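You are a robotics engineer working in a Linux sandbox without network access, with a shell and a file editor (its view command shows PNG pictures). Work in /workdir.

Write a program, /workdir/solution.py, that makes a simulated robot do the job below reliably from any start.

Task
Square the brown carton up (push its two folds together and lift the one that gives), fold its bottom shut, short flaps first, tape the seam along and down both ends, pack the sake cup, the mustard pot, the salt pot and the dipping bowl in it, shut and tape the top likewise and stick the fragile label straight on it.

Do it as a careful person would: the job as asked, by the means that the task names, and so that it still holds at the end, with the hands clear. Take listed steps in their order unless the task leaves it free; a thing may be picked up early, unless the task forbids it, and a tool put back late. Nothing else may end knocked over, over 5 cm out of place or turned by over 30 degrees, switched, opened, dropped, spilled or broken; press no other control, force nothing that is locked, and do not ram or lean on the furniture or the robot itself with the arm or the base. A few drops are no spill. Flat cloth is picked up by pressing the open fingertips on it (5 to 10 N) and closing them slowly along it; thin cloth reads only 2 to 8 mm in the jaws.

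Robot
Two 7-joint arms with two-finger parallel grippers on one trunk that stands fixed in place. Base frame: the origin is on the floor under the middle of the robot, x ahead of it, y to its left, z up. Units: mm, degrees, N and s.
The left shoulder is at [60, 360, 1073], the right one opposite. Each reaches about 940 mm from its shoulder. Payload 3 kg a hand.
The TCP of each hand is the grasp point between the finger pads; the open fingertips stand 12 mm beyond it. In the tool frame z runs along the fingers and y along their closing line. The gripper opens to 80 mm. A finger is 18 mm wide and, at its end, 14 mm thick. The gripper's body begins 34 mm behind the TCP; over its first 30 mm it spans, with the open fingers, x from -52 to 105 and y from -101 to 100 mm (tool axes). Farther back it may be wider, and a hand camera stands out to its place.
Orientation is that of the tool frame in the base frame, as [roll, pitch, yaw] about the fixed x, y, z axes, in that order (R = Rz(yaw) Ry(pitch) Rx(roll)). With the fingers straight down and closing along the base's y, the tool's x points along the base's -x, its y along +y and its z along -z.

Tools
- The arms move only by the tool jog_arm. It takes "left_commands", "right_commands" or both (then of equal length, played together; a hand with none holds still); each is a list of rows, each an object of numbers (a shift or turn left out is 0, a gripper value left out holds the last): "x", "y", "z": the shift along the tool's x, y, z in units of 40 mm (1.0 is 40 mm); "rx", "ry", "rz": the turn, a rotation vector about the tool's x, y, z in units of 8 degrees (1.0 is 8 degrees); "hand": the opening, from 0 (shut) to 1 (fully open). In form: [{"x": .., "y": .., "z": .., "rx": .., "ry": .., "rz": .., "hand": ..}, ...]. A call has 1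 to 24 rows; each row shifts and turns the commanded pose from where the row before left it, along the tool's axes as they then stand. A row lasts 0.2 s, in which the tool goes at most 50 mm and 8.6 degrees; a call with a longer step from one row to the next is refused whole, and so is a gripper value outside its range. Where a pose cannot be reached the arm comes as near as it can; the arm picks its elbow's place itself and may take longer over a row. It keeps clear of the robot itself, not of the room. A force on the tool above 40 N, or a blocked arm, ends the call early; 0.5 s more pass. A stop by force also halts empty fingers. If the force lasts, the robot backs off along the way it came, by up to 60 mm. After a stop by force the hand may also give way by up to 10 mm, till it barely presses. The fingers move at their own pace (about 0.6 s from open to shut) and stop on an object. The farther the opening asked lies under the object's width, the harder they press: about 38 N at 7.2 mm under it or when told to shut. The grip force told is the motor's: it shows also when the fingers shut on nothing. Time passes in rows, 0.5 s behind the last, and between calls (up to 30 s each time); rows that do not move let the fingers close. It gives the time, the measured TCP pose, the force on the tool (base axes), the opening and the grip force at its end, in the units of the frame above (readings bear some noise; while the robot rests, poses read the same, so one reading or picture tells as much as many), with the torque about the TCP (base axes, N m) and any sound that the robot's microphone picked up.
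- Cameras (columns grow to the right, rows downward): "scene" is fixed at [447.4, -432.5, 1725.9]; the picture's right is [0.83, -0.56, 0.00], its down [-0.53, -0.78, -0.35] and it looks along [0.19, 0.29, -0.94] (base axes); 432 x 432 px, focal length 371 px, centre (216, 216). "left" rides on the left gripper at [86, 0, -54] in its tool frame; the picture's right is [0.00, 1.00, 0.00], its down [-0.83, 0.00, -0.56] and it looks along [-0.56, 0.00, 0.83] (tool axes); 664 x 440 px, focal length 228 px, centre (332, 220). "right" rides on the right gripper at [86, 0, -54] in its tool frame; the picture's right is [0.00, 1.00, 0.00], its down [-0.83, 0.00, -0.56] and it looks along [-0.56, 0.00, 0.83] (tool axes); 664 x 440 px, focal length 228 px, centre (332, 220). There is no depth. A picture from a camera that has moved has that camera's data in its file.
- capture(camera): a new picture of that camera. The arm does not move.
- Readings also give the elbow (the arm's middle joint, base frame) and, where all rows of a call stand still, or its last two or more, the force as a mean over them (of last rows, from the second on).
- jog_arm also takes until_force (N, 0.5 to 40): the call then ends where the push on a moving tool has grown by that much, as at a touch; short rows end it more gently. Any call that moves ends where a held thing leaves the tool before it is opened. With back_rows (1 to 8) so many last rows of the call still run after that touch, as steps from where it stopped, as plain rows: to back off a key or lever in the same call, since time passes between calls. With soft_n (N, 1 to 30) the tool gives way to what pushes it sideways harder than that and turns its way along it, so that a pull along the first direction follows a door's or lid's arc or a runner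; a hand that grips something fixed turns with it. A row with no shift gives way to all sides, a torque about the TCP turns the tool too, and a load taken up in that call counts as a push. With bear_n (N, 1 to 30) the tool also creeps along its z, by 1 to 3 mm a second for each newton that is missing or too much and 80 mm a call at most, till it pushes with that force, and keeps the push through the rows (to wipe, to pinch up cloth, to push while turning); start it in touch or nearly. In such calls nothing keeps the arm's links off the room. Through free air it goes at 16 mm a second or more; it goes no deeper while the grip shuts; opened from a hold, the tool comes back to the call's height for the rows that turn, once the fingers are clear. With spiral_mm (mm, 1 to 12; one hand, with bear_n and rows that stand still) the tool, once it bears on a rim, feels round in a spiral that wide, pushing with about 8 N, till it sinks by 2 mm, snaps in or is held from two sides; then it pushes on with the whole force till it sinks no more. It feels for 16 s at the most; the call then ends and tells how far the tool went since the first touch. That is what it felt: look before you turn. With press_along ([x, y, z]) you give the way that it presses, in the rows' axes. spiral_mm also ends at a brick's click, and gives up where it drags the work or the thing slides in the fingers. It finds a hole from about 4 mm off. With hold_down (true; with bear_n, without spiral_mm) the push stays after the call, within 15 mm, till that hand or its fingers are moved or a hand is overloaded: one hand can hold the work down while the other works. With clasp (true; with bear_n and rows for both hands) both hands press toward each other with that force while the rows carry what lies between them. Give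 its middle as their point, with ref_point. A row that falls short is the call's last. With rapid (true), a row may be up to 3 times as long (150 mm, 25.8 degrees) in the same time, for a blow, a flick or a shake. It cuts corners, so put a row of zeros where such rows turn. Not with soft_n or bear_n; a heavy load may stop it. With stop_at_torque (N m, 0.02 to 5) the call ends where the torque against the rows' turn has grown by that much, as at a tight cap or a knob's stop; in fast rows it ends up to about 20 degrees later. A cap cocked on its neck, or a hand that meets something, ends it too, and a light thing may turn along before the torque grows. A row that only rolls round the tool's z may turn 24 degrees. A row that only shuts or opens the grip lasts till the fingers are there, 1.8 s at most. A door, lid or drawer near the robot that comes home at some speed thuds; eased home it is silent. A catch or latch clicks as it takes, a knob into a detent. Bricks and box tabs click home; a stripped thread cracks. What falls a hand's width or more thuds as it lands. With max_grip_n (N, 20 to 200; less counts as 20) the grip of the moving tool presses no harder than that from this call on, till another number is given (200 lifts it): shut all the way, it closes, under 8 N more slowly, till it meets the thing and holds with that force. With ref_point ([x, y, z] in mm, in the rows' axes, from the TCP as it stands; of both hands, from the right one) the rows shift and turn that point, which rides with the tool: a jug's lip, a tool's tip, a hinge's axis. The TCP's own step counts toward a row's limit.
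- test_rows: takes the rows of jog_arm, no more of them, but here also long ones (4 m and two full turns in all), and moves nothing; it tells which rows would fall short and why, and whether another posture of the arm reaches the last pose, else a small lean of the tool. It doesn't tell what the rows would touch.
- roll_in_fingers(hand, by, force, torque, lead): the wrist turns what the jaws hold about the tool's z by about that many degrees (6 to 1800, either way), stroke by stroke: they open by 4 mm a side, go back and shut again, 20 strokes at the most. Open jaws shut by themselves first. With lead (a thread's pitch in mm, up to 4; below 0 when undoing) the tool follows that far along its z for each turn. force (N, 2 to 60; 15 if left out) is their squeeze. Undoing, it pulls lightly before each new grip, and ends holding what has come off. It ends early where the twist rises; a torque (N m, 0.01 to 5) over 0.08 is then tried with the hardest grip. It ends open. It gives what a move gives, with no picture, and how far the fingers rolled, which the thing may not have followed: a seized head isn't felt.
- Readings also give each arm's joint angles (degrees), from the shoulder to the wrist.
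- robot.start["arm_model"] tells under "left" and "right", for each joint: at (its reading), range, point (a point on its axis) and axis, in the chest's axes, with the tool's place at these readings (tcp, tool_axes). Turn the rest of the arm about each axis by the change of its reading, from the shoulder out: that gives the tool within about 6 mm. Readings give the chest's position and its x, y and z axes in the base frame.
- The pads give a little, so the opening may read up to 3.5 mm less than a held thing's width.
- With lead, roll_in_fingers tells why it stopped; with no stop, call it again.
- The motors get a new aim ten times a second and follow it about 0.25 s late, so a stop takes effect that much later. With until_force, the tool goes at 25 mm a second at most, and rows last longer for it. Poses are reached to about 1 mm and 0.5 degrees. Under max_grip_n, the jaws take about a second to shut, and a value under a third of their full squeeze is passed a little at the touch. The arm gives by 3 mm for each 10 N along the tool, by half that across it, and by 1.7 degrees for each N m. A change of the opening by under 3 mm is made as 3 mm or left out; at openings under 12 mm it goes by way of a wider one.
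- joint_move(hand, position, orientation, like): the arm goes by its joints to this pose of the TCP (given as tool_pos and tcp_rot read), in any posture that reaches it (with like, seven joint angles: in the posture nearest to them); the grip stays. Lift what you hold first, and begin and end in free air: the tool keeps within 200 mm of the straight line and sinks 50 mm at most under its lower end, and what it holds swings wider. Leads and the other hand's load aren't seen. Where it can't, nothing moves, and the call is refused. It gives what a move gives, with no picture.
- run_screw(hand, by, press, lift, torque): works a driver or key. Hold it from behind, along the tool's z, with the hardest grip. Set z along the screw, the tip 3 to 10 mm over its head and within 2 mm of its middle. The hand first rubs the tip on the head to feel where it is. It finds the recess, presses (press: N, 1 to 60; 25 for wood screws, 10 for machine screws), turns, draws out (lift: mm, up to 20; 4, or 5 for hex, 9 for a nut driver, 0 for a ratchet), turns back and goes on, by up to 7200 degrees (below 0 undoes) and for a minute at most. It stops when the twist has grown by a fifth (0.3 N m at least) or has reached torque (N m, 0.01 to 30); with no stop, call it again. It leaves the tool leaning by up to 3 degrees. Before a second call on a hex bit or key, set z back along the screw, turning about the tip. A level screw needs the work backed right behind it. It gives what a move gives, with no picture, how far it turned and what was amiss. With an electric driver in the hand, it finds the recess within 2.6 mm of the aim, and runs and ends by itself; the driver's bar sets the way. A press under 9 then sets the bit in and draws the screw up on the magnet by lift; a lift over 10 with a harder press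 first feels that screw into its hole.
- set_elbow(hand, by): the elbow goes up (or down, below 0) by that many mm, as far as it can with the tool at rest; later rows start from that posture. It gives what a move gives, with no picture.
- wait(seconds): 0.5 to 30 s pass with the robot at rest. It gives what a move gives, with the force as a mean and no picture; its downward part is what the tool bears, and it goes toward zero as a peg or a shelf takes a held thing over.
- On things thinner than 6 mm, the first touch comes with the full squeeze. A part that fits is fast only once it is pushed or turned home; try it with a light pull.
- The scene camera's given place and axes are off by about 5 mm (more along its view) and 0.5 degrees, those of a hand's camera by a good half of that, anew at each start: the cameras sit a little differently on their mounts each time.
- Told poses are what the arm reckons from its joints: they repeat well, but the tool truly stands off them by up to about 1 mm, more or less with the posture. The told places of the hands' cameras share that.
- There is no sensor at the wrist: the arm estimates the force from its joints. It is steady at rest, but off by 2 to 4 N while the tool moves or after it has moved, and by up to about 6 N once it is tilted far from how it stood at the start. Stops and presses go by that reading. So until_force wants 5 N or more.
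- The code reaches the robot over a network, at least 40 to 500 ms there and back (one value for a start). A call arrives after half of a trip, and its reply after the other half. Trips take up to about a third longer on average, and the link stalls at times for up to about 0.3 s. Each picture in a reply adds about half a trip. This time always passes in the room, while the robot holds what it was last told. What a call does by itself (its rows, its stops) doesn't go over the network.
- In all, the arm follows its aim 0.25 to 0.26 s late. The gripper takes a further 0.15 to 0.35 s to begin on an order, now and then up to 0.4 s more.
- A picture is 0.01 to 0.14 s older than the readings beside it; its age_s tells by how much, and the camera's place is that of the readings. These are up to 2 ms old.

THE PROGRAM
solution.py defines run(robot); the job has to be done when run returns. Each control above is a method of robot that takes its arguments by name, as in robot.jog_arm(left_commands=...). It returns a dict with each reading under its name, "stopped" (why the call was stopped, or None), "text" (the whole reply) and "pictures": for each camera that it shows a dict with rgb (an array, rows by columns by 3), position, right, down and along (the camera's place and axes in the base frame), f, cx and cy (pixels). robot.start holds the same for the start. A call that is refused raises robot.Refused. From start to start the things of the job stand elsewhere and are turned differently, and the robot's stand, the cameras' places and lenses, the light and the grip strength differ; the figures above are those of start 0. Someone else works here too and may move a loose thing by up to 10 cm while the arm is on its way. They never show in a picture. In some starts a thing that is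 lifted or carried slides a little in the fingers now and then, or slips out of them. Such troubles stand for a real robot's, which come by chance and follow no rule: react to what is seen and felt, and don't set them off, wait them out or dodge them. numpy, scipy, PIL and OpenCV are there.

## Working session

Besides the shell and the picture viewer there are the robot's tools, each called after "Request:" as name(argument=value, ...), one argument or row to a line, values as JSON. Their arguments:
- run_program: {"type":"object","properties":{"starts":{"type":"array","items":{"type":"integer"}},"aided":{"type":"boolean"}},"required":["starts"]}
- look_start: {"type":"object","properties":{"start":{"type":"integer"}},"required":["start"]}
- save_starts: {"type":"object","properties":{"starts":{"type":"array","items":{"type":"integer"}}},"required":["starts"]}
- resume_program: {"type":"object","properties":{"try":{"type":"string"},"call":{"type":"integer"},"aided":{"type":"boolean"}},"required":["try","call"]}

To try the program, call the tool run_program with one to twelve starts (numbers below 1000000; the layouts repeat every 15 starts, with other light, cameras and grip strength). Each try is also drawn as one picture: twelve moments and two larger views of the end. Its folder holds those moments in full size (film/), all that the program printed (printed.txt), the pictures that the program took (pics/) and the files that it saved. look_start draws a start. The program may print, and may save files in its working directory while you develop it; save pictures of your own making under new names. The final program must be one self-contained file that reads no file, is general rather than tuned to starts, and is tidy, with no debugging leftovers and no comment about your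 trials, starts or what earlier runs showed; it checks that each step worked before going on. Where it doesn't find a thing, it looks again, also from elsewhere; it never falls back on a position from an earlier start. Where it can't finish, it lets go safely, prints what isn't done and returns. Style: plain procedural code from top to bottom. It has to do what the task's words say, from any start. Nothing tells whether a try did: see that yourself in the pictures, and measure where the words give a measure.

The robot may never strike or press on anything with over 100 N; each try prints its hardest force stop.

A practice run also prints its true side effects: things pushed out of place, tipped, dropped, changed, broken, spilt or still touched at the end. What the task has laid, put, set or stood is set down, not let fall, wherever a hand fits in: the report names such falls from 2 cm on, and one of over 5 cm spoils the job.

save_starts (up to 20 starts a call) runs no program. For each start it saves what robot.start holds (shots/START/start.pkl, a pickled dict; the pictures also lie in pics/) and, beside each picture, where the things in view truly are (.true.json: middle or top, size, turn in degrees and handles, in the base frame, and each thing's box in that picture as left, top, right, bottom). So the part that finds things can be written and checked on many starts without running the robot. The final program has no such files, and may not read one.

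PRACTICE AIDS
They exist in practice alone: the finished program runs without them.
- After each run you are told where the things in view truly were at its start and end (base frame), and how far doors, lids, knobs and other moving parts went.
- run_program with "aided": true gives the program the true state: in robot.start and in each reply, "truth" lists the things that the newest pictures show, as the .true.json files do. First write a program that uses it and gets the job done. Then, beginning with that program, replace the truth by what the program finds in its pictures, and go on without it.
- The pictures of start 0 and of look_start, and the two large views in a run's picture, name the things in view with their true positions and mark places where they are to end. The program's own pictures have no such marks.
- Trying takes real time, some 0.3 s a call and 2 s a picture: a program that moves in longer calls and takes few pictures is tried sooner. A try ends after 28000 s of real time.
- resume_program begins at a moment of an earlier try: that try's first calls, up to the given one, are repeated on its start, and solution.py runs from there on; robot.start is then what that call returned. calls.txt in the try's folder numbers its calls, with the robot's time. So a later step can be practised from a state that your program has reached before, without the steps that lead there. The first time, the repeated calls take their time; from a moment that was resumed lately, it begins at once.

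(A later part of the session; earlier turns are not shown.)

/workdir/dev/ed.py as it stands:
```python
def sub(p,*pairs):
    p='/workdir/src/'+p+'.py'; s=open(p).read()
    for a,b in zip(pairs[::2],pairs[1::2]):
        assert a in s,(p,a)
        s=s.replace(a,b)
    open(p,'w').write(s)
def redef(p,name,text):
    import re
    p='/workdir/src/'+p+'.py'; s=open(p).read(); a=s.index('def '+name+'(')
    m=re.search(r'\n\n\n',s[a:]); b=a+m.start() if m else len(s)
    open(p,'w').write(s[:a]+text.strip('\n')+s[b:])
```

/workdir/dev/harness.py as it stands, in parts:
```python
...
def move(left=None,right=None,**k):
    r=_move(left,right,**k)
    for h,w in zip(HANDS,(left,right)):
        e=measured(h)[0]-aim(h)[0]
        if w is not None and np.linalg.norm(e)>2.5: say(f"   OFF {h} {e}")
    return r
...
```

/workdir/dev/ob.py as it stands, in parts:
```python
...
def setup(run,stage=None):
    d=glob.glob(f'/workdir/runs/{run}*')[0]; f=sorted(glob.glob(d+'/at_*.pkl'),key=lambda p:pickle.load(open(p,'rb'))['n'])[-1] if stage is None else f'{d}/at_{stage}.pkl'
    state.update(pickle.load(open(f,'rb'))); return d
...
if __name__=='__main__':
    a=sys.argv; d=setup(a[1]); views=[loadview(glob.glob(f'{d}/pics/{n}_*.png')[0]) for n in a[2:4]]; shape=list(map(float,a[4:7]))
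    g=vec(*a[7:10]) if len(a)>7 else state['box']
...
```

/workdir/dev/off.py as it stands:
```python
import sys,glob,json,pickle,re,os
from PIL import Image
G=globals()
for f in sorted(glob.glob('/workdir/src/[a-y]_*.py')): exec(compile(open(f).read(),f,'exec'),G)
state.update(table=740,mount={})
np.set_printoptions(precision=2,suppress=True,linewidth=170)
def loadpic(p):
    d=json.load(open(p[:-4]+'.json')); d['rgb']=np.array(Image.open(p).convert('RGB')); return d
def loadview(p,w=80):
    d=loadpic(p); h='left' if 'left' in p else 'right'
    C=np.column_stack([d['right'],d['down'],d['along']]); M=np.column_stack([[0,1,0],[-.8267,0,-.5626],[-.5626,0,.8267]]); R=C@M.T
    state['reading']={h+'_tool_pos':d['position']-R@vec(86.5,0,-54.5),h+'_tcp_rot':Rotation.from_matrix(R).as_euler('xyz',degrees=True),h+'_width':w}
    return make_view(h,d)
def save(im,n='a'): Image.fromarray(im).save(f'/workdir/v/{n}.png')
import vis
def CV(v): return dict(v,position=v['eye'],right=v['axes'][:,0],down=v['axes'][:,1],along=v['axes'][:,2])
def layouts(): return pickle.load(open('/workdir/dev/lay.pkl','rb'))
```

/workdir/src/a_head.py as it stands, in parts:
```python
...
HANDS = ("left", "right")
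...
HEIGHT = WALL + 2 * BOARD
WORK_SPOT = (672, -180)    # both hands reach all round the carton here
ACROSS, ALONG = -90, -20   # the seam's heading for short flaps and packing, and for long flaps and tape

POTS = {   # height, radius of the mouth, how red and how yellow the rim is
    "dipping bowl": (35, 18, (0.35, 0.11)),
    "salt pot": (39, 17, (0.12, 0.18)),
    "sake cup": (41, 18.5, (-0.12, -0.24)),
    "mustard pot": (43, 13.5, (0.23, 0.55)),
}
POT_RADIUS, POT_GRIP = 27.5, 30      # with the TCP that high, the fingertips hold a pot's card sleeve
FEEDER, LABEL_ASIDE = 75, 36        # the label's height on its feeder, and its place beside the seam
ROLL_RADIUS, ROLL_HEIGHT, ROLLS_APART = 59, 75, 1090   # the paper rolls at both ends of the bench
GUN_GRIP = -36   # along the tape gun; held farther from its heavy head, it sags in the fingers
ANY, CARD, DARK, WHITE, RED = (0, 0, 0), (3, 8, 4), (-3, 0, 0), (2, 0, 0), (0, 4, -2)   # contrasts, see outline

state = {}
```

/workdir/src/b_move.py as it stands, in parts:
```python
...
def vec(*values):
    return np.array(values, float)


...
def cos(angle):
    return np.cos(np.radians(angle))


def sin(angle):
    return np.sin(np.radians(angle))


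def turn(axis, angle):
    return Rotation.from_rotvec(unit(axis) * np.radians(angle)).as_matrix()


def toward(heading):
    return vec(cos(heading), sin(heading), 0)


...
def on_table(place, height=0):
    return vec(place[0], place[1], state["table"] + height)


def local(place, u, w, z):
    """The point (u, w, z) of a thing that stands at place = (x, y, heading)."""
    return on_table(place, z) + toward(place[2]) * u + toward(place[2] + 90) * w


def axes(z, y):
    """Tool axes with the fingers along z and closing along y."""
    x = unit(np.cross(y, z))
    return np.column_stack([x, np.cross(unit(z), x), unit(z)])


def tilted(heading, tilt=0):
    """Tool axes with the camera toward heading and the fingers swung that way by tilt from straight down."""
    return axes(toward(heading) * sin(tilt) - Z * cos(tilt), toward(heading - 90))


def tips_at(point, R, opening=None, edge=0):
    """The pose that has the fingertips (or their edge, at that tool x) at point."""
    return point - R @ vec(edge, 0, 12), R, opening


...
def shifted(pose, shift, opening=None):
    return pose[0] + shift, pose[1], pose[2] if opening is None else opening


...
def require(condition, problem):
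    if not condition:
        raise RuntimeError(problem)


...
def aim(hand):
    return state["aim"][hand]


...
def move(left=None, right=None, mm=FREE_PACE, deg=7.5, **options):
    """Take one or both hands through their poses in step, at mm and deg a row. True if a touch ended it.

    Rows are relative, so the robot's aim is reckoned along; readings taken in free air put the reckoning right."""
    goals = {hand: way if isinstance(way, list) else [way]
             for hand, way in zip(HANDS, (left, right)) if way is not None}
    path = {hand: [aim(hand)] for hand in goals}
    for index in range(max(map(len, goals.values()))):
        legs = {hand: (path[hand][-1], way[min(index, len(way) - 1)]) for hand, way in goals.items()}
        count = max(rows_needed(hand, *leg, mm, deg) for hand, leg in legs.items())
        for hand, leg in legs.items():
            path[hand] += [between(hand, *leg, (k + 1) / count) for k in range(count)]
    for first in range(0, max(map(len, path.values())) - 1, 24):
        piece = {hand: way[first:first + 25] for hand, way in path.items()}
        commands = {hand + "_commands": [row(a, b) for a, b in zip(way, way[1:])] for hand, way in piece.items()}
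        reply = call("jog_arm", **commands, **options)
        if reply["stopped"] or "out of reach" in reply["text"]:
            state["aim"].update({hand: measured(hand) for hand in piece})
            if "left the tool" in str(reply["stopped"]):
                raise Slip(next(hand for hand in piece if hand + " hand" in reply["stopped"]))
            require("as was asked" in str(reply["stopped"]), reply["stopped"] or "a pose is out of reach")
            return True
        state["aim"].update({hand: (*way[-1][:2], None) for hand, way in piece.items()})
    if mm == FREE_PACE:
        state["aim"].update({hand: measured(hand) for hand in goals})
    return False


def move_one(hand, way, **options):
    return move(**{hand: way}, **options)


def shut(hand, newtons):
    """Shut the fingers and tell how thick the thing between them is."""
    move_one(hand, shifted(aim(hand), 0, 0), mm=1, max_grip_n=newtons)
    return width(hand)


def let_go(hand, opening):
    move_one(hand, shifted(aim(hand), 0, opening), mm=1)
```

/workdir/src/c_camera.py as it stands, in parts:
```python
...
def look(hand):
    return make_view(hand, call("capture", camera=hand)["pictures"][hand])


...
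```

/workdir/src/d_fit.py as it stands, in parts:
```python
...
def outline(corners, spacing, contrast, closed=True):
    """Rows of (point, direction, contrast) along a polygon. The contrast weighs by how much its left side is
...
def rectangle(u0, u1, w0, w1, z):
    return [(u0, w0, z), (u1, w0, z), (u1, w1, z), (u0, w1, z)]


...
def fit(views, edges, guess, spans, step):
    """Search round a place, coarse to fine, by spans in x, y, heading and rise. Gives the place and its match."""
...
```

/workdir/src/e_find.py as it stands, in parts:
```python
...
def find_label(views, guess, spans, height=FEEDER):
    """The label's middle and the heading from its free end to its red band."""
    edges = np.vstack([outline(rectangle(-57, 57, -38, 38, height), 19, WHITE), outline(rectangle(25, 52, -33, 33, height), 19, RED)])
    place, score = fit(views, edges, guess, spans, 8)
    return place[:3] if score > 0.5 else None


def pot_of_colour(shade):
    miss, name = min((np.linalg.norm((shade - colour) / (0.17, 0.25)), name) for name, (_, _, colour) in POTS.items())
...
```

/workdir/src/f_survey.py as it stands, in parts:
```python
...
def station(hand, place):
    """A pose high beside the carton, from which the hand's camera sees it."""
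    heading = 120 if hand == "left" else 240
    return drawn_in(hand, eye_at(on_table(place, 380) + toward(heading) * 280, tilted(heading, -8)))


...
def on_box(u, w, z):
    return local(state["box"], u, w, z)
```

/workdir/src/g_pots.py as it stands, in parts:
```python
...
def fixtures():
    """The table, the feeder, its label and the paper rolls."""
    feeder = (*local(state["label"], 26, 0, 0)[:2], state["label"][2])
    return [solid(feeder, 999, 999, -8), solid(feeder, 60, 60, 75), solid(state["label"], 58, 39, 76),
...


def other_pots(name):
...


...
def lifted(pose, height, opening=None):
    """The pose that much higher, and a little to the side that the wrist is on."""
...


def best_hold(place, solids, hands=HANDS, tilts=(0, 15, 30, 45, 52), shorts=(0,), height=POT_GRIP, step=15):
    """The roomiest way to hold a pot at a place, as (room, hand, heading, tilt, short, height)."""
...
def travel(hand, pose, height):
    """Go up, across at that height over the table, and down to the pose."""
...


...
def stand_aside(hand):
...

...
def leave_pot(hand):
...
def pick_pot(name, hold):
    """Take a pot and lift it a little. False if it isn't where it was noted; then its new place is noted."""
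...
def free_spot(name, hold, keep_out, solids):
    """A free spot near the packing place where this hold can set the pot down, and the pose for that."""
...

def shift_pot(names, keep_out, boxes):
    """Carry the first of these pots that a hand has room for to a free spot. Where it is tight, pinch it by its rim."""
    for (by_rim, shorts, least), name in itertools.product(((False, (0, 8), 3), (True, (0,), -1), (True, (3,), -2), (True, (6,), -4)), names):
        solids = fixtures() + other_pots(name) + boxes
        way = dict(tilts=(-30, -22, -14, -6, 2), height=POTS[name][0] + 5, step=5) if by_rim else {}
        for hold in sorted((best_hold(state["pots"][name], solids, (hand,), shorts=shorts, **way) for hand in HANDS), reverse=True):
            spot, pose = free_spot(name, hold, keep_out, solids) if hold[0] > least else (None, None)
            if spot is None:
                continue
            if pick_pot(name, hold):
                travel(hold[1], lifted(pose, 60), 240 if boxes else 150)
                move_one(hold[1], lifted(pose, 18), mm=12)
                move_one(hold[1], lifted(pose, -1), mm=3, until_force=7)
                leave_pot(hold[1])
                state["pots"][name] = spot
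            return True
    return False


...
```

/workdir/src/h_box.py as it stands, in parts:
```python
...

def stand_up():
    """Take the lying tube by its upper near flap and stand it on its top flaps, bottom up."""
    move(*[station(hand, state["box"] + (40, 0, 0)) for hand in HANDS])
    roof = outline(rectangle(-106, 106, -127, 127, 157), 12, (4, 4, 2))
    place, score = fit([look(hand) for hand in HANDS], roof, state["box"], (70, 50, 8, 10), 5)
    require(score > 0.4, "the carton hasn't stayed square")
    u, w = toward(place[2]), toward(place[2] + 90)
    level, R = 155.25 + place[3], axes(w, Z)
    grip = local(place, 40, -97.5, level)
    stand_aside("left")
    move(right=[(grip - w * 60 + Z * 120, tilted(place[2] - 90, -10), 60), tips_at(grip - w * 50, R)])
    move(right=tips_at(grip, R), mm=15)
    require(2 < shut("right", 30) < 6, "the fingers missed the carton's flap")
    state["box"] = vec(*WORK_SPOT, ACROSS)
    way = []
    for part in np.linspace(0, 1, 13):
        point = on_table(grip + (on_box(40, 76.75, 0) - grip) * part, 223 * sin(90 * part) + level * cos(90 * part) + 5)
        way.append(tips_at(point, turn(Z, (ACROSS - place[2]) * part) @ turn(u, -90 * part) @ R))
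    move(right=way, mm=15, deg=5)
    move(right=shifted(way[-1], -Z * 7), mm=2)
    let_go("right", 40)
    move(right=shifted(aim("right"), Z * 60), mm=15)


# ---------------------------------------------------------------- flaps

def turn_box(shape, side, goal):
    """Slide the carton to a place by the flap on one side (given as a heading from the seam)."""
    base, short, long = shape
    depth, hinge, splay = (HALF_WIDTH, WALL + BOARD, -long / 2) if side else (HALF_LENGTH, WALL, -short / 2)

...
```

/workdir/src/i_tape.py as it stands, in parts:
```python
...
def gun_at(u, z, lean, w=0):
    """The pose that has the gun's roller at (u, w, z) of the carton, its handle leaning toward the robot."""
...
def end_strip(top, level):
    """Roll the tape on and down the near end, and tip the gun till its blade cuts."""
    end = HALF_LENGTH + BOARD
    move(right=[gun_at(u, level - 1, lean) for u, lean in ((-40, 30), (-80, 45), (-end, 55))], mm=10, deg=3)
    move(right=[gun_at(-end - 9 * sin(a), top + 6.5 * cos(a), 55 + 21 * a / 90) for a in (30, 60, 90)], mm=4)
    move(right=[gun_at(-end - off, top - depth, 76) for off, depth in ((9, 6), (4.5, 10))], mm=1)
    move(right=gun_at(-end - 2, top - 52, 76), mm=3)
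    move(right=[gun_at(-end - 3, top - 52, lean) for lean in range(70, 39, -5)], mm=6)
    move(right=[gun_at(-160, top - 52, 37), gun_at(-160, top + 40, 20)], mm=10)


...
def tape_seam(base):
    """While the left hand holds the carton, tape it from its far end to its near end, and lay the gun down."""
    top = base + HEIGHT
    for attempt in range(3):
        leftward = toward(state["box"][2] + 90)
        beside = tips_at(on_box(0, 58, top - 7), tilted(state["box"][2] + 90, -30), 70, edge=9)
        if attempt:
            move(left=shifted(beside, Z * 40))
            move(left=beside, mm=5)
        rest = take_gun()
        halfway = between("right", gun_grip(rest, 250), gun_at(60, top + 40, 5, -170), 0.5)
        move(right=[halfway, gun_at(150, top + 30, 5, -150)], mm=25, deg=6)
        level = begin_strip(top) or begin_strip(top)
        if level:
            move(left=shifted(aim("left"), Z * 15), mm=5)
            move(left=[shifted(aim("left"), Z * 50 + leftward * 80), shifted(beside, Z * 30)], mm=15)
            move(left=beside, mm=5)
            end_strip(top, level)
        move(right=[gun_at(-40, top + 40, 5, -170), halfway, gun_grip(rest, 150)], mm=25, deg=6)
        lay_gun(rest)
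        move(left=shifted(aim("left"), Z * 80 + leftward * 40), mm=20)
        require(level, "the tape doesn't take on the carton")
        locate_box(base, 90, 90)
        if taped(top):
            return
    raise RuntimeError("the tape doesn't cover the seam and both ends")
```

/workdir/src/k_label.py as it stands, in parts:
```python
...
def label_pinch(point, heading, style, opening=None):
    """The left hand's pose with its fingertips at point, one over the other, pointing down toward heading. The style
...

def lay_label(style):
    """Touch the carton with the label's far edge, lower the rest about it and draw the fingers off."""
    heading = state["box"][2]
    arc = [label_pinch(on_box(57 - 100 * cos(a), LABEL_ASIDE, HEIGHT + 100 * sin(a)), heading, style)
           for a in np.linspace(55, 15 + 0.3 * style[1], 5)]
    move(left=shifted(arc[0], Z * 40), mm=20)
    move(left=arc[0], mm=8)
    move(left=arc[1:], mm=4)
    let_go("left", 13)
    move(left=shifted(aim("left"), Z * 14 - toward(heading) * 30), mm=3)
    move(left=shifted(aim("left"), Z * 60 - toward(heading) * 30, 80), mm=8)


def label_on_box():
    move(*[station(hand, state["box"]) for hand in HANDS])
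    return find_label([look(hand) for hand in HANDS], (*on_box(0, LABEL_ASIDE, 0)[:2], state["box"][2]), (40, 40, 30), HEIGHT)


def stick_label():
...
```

View /workdir/v/a.png

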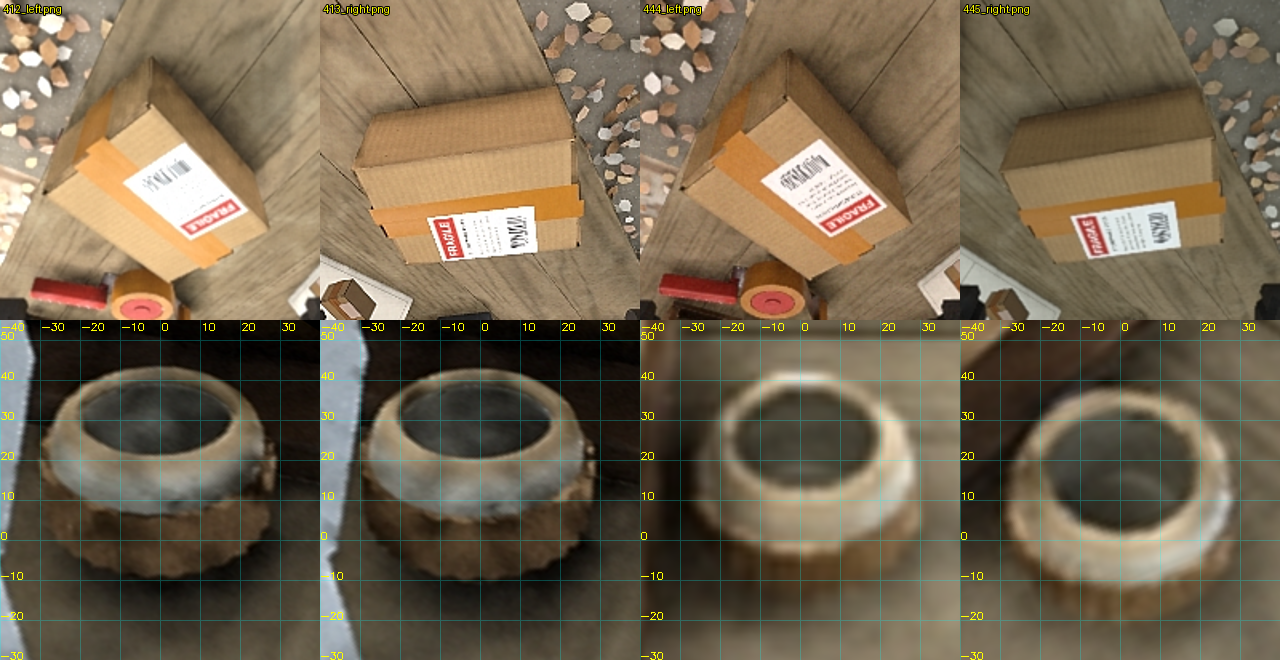

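```bash
cd /workdir/dev; grep -l "^158 tape_seam:18.*SLID" ../runs/06*/log.txt; f=$(grep -l "^158 tape_seam:18.*SLID" ../runs/06*/log.txt); r=$(echo $f | cut -d/ -f3); W=150 ./lg $r "begin_strip:9" "^158 " | grep -v "OFF left"; grep -c "taped \[\] -> False" ../runs/06*/log.txt | grep -v ":0"; grep -h "taped \[\] -> True" ../runs/06*/log.txt | wc -l; grep -h "end_strip:4" ../runs/06*/log.txt | awk '{printf "%s ", $3}'; echo; grep -h "end_strip:6" ../runs/06*/log.txt | awk '{printf "%s ", $3}'; python3 - <<'E'
from ob import *
edges = lambda h: np.vstack([outline(rectangle(-57, 57, -38, 38, h), 19, WH), outline(rectangle(25, 52, -33, 33, h), 19, RED)])
for WH in ((2,0,0),(2,-3,-3),(3,-4,-3)):
  o=[]
  for run,ns,g,h in (('062_start2',(412,413),(684,-142,-21),105.5),('062_start3',(444,445),(686,-143,-19),105.5),('062_start12',(418,419),(686,-143,-19),105.5),('062_start2',(398,),(887,215,-18),75),('062_start2',(415,),(887,215,-18),75),('062_start12',(404,),(873,322,-30),75)):
    d=setup(run); views=[loadview(glob.glob(f'{d}/pics/{n}_*.png')[0]) for n in ns]
    p,s=fit(views,edges(h),vec(*g)+(11,7,3),(40,40,30) if h>80 else (110,110,30),8); o.append(f"{(p[:3]-g).round(1)}{s:.2f}")
  print(WH,*o)
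E
```

```text
../runs/062_start3/log.txt
107 begin_strip:9 R[3,-1,7]w22 heard: rip, rip, rip gun[684,-183,1081]/-19t90
OFF right [1. 0.6 3.3]
begin_strip [] -> 184.98
108 tape_seam:14 L[0,1,0]w20
109 tape_seam:15 L[0,1,2]w70 gun[683,-182,1081]/-19t90
110 tape_seam:16 L[0,1,5]w71
111 end_strip:3 R[0,-2,2]w22 heard: rip, rip, rip gun[486,-112,1050]/-20t90
112 end_strip:4 R[1,-1,-3]w22 gun[442,-97,1004]/-20t90
113 end_strip:5 R[-2,0,-3]w22 C[652,-251,866]/-17/90 gun[445,-99,994]/-20t90
114 end_strip:6 R[-1,0,-3]w22 C[653,-251,866]/-17/90 gun[446,-98,952]/-19t90
115 end_strip:7 R[-2,1,-4]w22 heard: snap gun[515,-123,1010]/-19t90
116 end_strip:8 R[1,0,-3]w22 C[653,-251,866]/-16/90 gun[519,-124,1113]/-19t90
117 tape_seam:18 R[0,-1,-2]w22 gun[737,-439,1069]/-36t42
118 tape_seam:18 R[0,0,-4]w22 C[654,-251,866]/-16/90 gun[739,-457,919]/14t1
119 lay_gun:1 R[2,0,-3]w22 gun[739,-458,781]/14t1
120 lay_gun:2 R[1,0,-1]w22 TOUCH9 gun[738,-457,769]/14
121 lay_gun:3 R[0,0,0]w56 gun[739,-457,769]/14
122 lay_gun:4 R[1,0,-1]w56
123 tape_seam:20 L[-1,0,0]w70
find_box [] -> (([ 676.1, -178. , -16.2]), (0.7236898975440391)) true [ 678.5 -178.5 -16. ]
127 look_from:1 L[0,-1,3]w80
129 taped:5 L[0,-1,2]w80
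130 look_from:1 R[1,-1,1]w80
132 taped:5 R[0,-1,-1]w80
taped [] -> False
133 tape_seam:7 L[1,0,0]w70
134 tape_seam:8 L[-2,1,11]w70
135 look_from:1 R[-1,1,1]w80
find_gun [] -> [ 739. -456.9 15. ]
137 take_gun:9 R[0,1,0]w56
138 take_gun:10 R[-1,0,2]w56
139 take_gun:10 R[0,0,4]w22 gun[739,-456,769]/15
140 take_gun:12 R[1,-1,-5]w22 gun[739,-456,918]/15
141 tape_seam:11 R[0,0,-5]w22 gun[806,-387,1091]/-41t83
142 tape_seam:11 R[0,-1,-4]w22 gun[815,-374,1095]/-15t90
143 begin_strip:3 R[2,-2,-2]w22 C[654,-252,866]/-16/90 gun[842,-226,1019]/-15t90
144 begin_strip:5 R[5,-2,-4]w22 heard: rip gun[825,-221,1021]/-16t90
145 begin_strip:6 R[2,-2,-3]w22 heard: rip, rip gun[825,-221,1067]/-16t90
146 begin_strip:7 R[4,-1,5]w22 heard: rip gun[784,-207,1081]/-15t90
OFF right [0.3 2.1 2.9]
147 begin_strip:9 R[3,-2,8]w22 heard: rip, rip, rip C[654,-251,866]/-16/90 gun[689,-180,1081]/-16t90
OFF right [0.5 1.5 3.8]
begin_strip [] -> 185.3
148 tape_seam:14 L[1,1,1]w70
149 tape_seam:15 L[0,2,1]w70
150 tape_seam:16 L[-1,1,11]w70
151 end_strip:3 R[1,-3,2]w22 heard: rip, rip, rip gun[488,-122,1050]/-16t90
152 end_strip:4 R[1,-1,-3]w22 gun[443,-109,1003]/-17t90
153 end_strip:5 R[-4,1,-2]w22 heard: rip C[656,-252,866]/-16/90 gun[445,-110,993]/-16t90
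154 end_strip:6 R[-4,1,-2]w22 heard: rip, rip C[659,-251,866]/-15/90 gun[448,-110,951]/-17t90
OFF right [-2. 2.3 -0.1]
155 end_strip:7 R[-2,1,-5]w22 heard: snap C[660,-251,866]/-15/90 gun[517,-130,1009]/-17t90
156 end_strip:8 R[1,-1,-2]w22 gun[521,-131,1111]/-18t89
157 tape_seam:18 R[0,0,-2]w22 gun[745,-436,1068]/-34t42
158 tape_seam:18 R[0,1,-3]w22 SLID red tape gun [ 1.5 0.2 12.7] stop gun[737,-456,906]/15t19
../runs/061_start7/log.txt:1
../runs/062_start3/log.txt:1
15
R[2,0,-3]w22 R[1,0,-2]w22 R[2,1,-5]w22 R[-2,1,0]w22 R[-5,3,-1]w22 R[1,0,-5]w22 R[1,2,-4]w22 R[0,1,-2]w22 R[-1,-2,-4]w22 R[1,-1,-4]w22 R[1,2,-4]w22 R[0,2,-1]w22 R[1,2,-3]w22 R[0,1,-3]w22 R[-2,2,-2]w22 R[-1,-1,-2]w22 R[-2,-2,-5]w22 R[1,-1,-3]w22 R[1,-1,-3]w22 R[0,-1,-3]w22 
R[-4,2,-2]w22 R[-7,3,-2]w22 R[-3,4,-5]w22 R[-5,5,-6]w22 R[-5,2,-2]w22 R[-7,1,-3]w22 R[-6,4,-2]w22 R[-8,5,-2]w22 R[-4,0,-2]w22 R[-6,2,-2]w22 R[-3,2,-2]w22 R[-10,7,-2]w22 R[-7,4,-2]w22 R[-6,3,-1]w22 R[-9,4,-1]w22 R[-9,1,0]w22 R[-7,2,-2]w22 R[-1,0,-3]w22 R[-4,1,-2]w22 R[-7,1,-1]w22 (2, 0, 0) [ 0.  -0.8  0.2]0.48 [-1.2  0.   0.5]0.49 [-35.5  53.2  10.3]0.09 [ 1.  -0.5  0.2]0.67 [33.5 29.2 -1.2]0.19 [-0.8  0.8  0.2]0.77
(2, -3, -3) [ 0.  -0.5 -0.4]0.70 [-1.   0.   0.8]0.65 [-35.2  39.5  -1.2]0.16 [ 1.2 -0.5 -0.1]0.67 [ 16.2 -27.2   0.2]0.45 [-0.5  0.8 -0.1]0.76
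(3, -4, -3) [ 0.  -0.5 -0.4]0.74 [-0.8  0.   0.5]0.69 [-34.   41.5   1. ]0.18 [ 1.2 -0.5 -0.1]0.73 [ 16.5 -27.    0.5]0.49 [-0.5  0.8 -0.1]0.82
```

```bash
cd /workdir/dev; python3 - <<'E'
from ed import *
sub('a_head','(-3, 0, 0), (2, 0, 0)','(-3, 0, 0), (2, -3, -3)',
'''POTS = {   # height, radius of the mouth, how red and how yellow the rim is
    "dipping bowl": (35, 18, (0.35, 0.11)),
    "salt pot": (39, 17, (0.12, 0.18)),
    "sake cup": (41, 18.5, (-0.12, -0.24)),
    "mustard pot": (43, 13.5, (0.23, 0.55)),
}
''','''POTS = {   # height, radius of the mouth, how red and how yellow the rim is
    "dipping bowl": (35, 18, (0.35, 0.11)),
    "salt pot": (39, 17, (0.12, 0.18)),
    "sake cup": (41, 18.5, (-0.12, -0.24)),
    "mustard pot": (43, 13.5, (0.23, 0.55)),
}
HIGHEST_GRIP = {"dipping bowl": 40, "salt pot": 36, "sake cup": 42, "mustard pot": 48}
''')
sub('e_find','return place[:3] if score > 0.5 else None\n\n\ndef pot_of','return place[:3] if score > 0.52 else None\n\n\ndef pot_of')
redef('g_pots','shift_pot','''def holds_for(names, boxes):
    """Ways to take one of these pots, the surest first: where it is tight, higher up and with the fingers' edges."""
    wide, tight = dict(shorts=(0, 8)), dict(tilts=(-30, -22, -14, -6, 2), step=5)
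    for least, short, high in ((3, None, False), (2, 0, False), (-1, 0, True), (-2, 3, True), (-4, 6, True)):
        for name in names:
            solids = fixtures() + other_pots(name) + boxes
            way = wide if short is None else dict(tight, shorts=(short,), height=HIGHEST_GRIP[name] if high else POT_GRIP + 2)
            holds = sorted((best_hold(state["pots"][name], solids, (hand,), **way) for hand in HANDS), reverse=True)
            yield from ((name, hold, solids) for hold in holds if hold[0] > least)


def shift_pot(names, keep_out, boxes):
    """Carry the first of these pots that a hand has room for to a free spot."""
    for name, hold, solids in holds_for(names, boxes):
        hand, (spot, pose) = hold[1], free_spot(name, hold, keep_out, solids)
        if spot is None:
            continue
        if pick_pot(name, hold):
            travel(hand, lifted(pose, 60), 240 if boxes else 150)
            move_one(hand, lifted(pose, 7), mm=8)
            move_one(hand, lifted(pose, -0.3), mm=1, until_force=7)
            leave_pot(hand)
            state["pots"][name] = spot
        return True
    return False
''')
sub('b_move','''            require("as was asked" in str(reply["stopped"]), reply["stopped"] or "a pose is out of reach")
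''','''            touched = "until_force" in options and any(words in str(reply["stopped"]) for words in ("as was asked", "its limit"))
            require(touched, reply["stopped"] or "a pose is out of reach")
''')
sub('i_tape','''    move(right=[gun_at(-end - off, top - depth, 76) for off, depth in ((9, 6), (4.5, 10))], mm=1)
    move(right=gun_at(-end - 2, top - 52, 76), mm=3)
    move(right=[gun_at(-end - 3, top - 52, lean) for lean in range(70, 39, -5)], mm=6)
''','''    move(right=gun_at(-end - 9, top - 10, 76), mm=2)
    touched = move(right=gun_at(-end + 1, top - 11, 76), mm=1, until_force=5)   # the carton may have given way
    wall = (aim("right")[0] - gun_at(0, top, 76)[0]) @ toward(state["box"][2]) + 2.5 * touched
    move(right=[gun_at(wall, top - 13, 76), gun_at(wall + 2.5, top - 52, 76)], mm=3)
    move(right=[gun_at(wall + 1, top - 52, lean) for lean in range(70, 39, -5)], mm=6)
''','top - 7), tilted','top - 8.5), tilted')
redef('k_label','lay_label','''def lay_label(style):
    """Touch the carton with the label's far edge and lower the rest about it. The glue clings to the fingers,
    so the right hand holds the label down while they draw off."""
    heading = state["box"][2]
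    arc = [label_pinch(on_box(57 - 100 * cos(a), LABEL_ASIDE, HEIGHT + 100 * sin(a)), heading, style)
           for a in np.linspace(55, 15 + 0.3 * style[1], 5)]
    press = tips_at(on_box(46, LABEL_ASIDE, HEIGHT - 3), tilted(heading - 70, -35), 12, edge=9)
    move(left=shifted(arc[0], Z * 40), mm=20)
    move(left=arc[0], mm=8)
    move(left=arc[1:], mm=4)
    travel("right", shifted(press, toward(heading - 70) * 120 + Z * 70), 260)
    move(right=shifted(press, Z * 14), mm=15)
    move(right=press, mm=3)
    let_go("left", 13)
    move(left=shifted(aim("left"), Z * 14 - toward(heading) * 30), mm=3)
    move(left=shifted(aim("left"), Z * 60 - toward(heading) * 30, 80), mm=8)
    move(right=shifted(press, toward(heading - 70) * 20 + Z * 70), mm=10)
''')
redef('h_box','stand_up','''def stand_up():
    """Take the lying tube by its upper near flap and stand it on its top flaps, bottom up."""
    def upended(part):
        point = on_table(grip + (local(goal, 40, 76.75, 0) - grip) * part, 223 * sin(90 * part) + level * cos(90 * part) + 5)
        return tips_at(point, turn(Z, (ACROSS - place[2]) * part) @ turn(u, -90 * part) @ R)

    goal, roof = vec(*WORK_SPOT, ACROSS), outline(rectangle(-106, 106, -127, 127, 157), 12, (4, 4, 2))
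    for attempt in range(4):
        move(*[station(hand, state["box"] + (40 - 20 * attempt, 0, 0)) for hand in HANDS])
        place, score = fit([look(hand) for hand in HANDS], roof, state["box"], (110, 110, 16, 10) if attempt else (70, 50, 8, 10), 5)
        if score < 0.4:
            continue
        u, w = toward(place[2]), toward(place[2] + 90)
        level, R = 155.25 + place[3], axes(w, Z)
        grip = local(place, 40, -97.5, level)
        stand_aside("left")
        move(right=[(grip - w * 60 + Z * 120, tilted(place[2] - 90, -10), 60), tips_at(grip - w * 50, R)])
        move(right=tips_at(grip, R), mm=15)
        if 2 < shut("right", 30) < 6:
            with suppress(Slip):
                move(right=[upended(part) for part in np.linspace(0, 1, 13)], mm=15, deg=5)
                move(right=shifted(upended(1), -Z * 7), mm=2)
        done = np.degrees(np.arcsin(np.clip(-aim("right")[1][2, 2], 0, 1))) / 90
        let_go("right", 40)
        move(right=shifted(aim("right"), -60 * aim("right")[1][:, 2]), mm=15)
        if done > 0.65:
            state["box"] = place[:3] + (goal - place[:3]) * done
            return
    raise RuntimeError("the squared carton could not be stood up")
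''')
E
python3 plan.py | grep -E '\^|!!' | sed 's/|.*\* /| /'; ./build
```

```text
1 drag0 dip(888,-37)R375/45s:10 sal(687,32)R180/0:24 mus(776,181)L265/-6^:6 | 2s
3 drag0 | 1s
4 drag0 sal(793,163)L75/30:25 dip(798,399)L255/-14^s:-2 | 2s
5 drag0 sal(779,75)L180/0:24 sak(624,100)R165/0:23 | 2s
6 drag26 sal(788,3)R360/15:24 mus(887,-34)R375/45s:10 dip(788,239)L275/-14^:2 | 2s
7 drag52 sal(910,-175)R360/45:20 sak(678,-4)R180/0:24 dip(777,128)L270/2^:-0 mus(596,170)R265/-22^s:-0 | 4s
10 drag42 mus(783,21)L-15/15:18 sak(721,102)L180/0:22 sal(767,193)L255/-14^:2 | 4s
12 drag0 sak(728,129)R360/30:25 mus(748,405)L280/-22^:5 | 2s
built 1425
```

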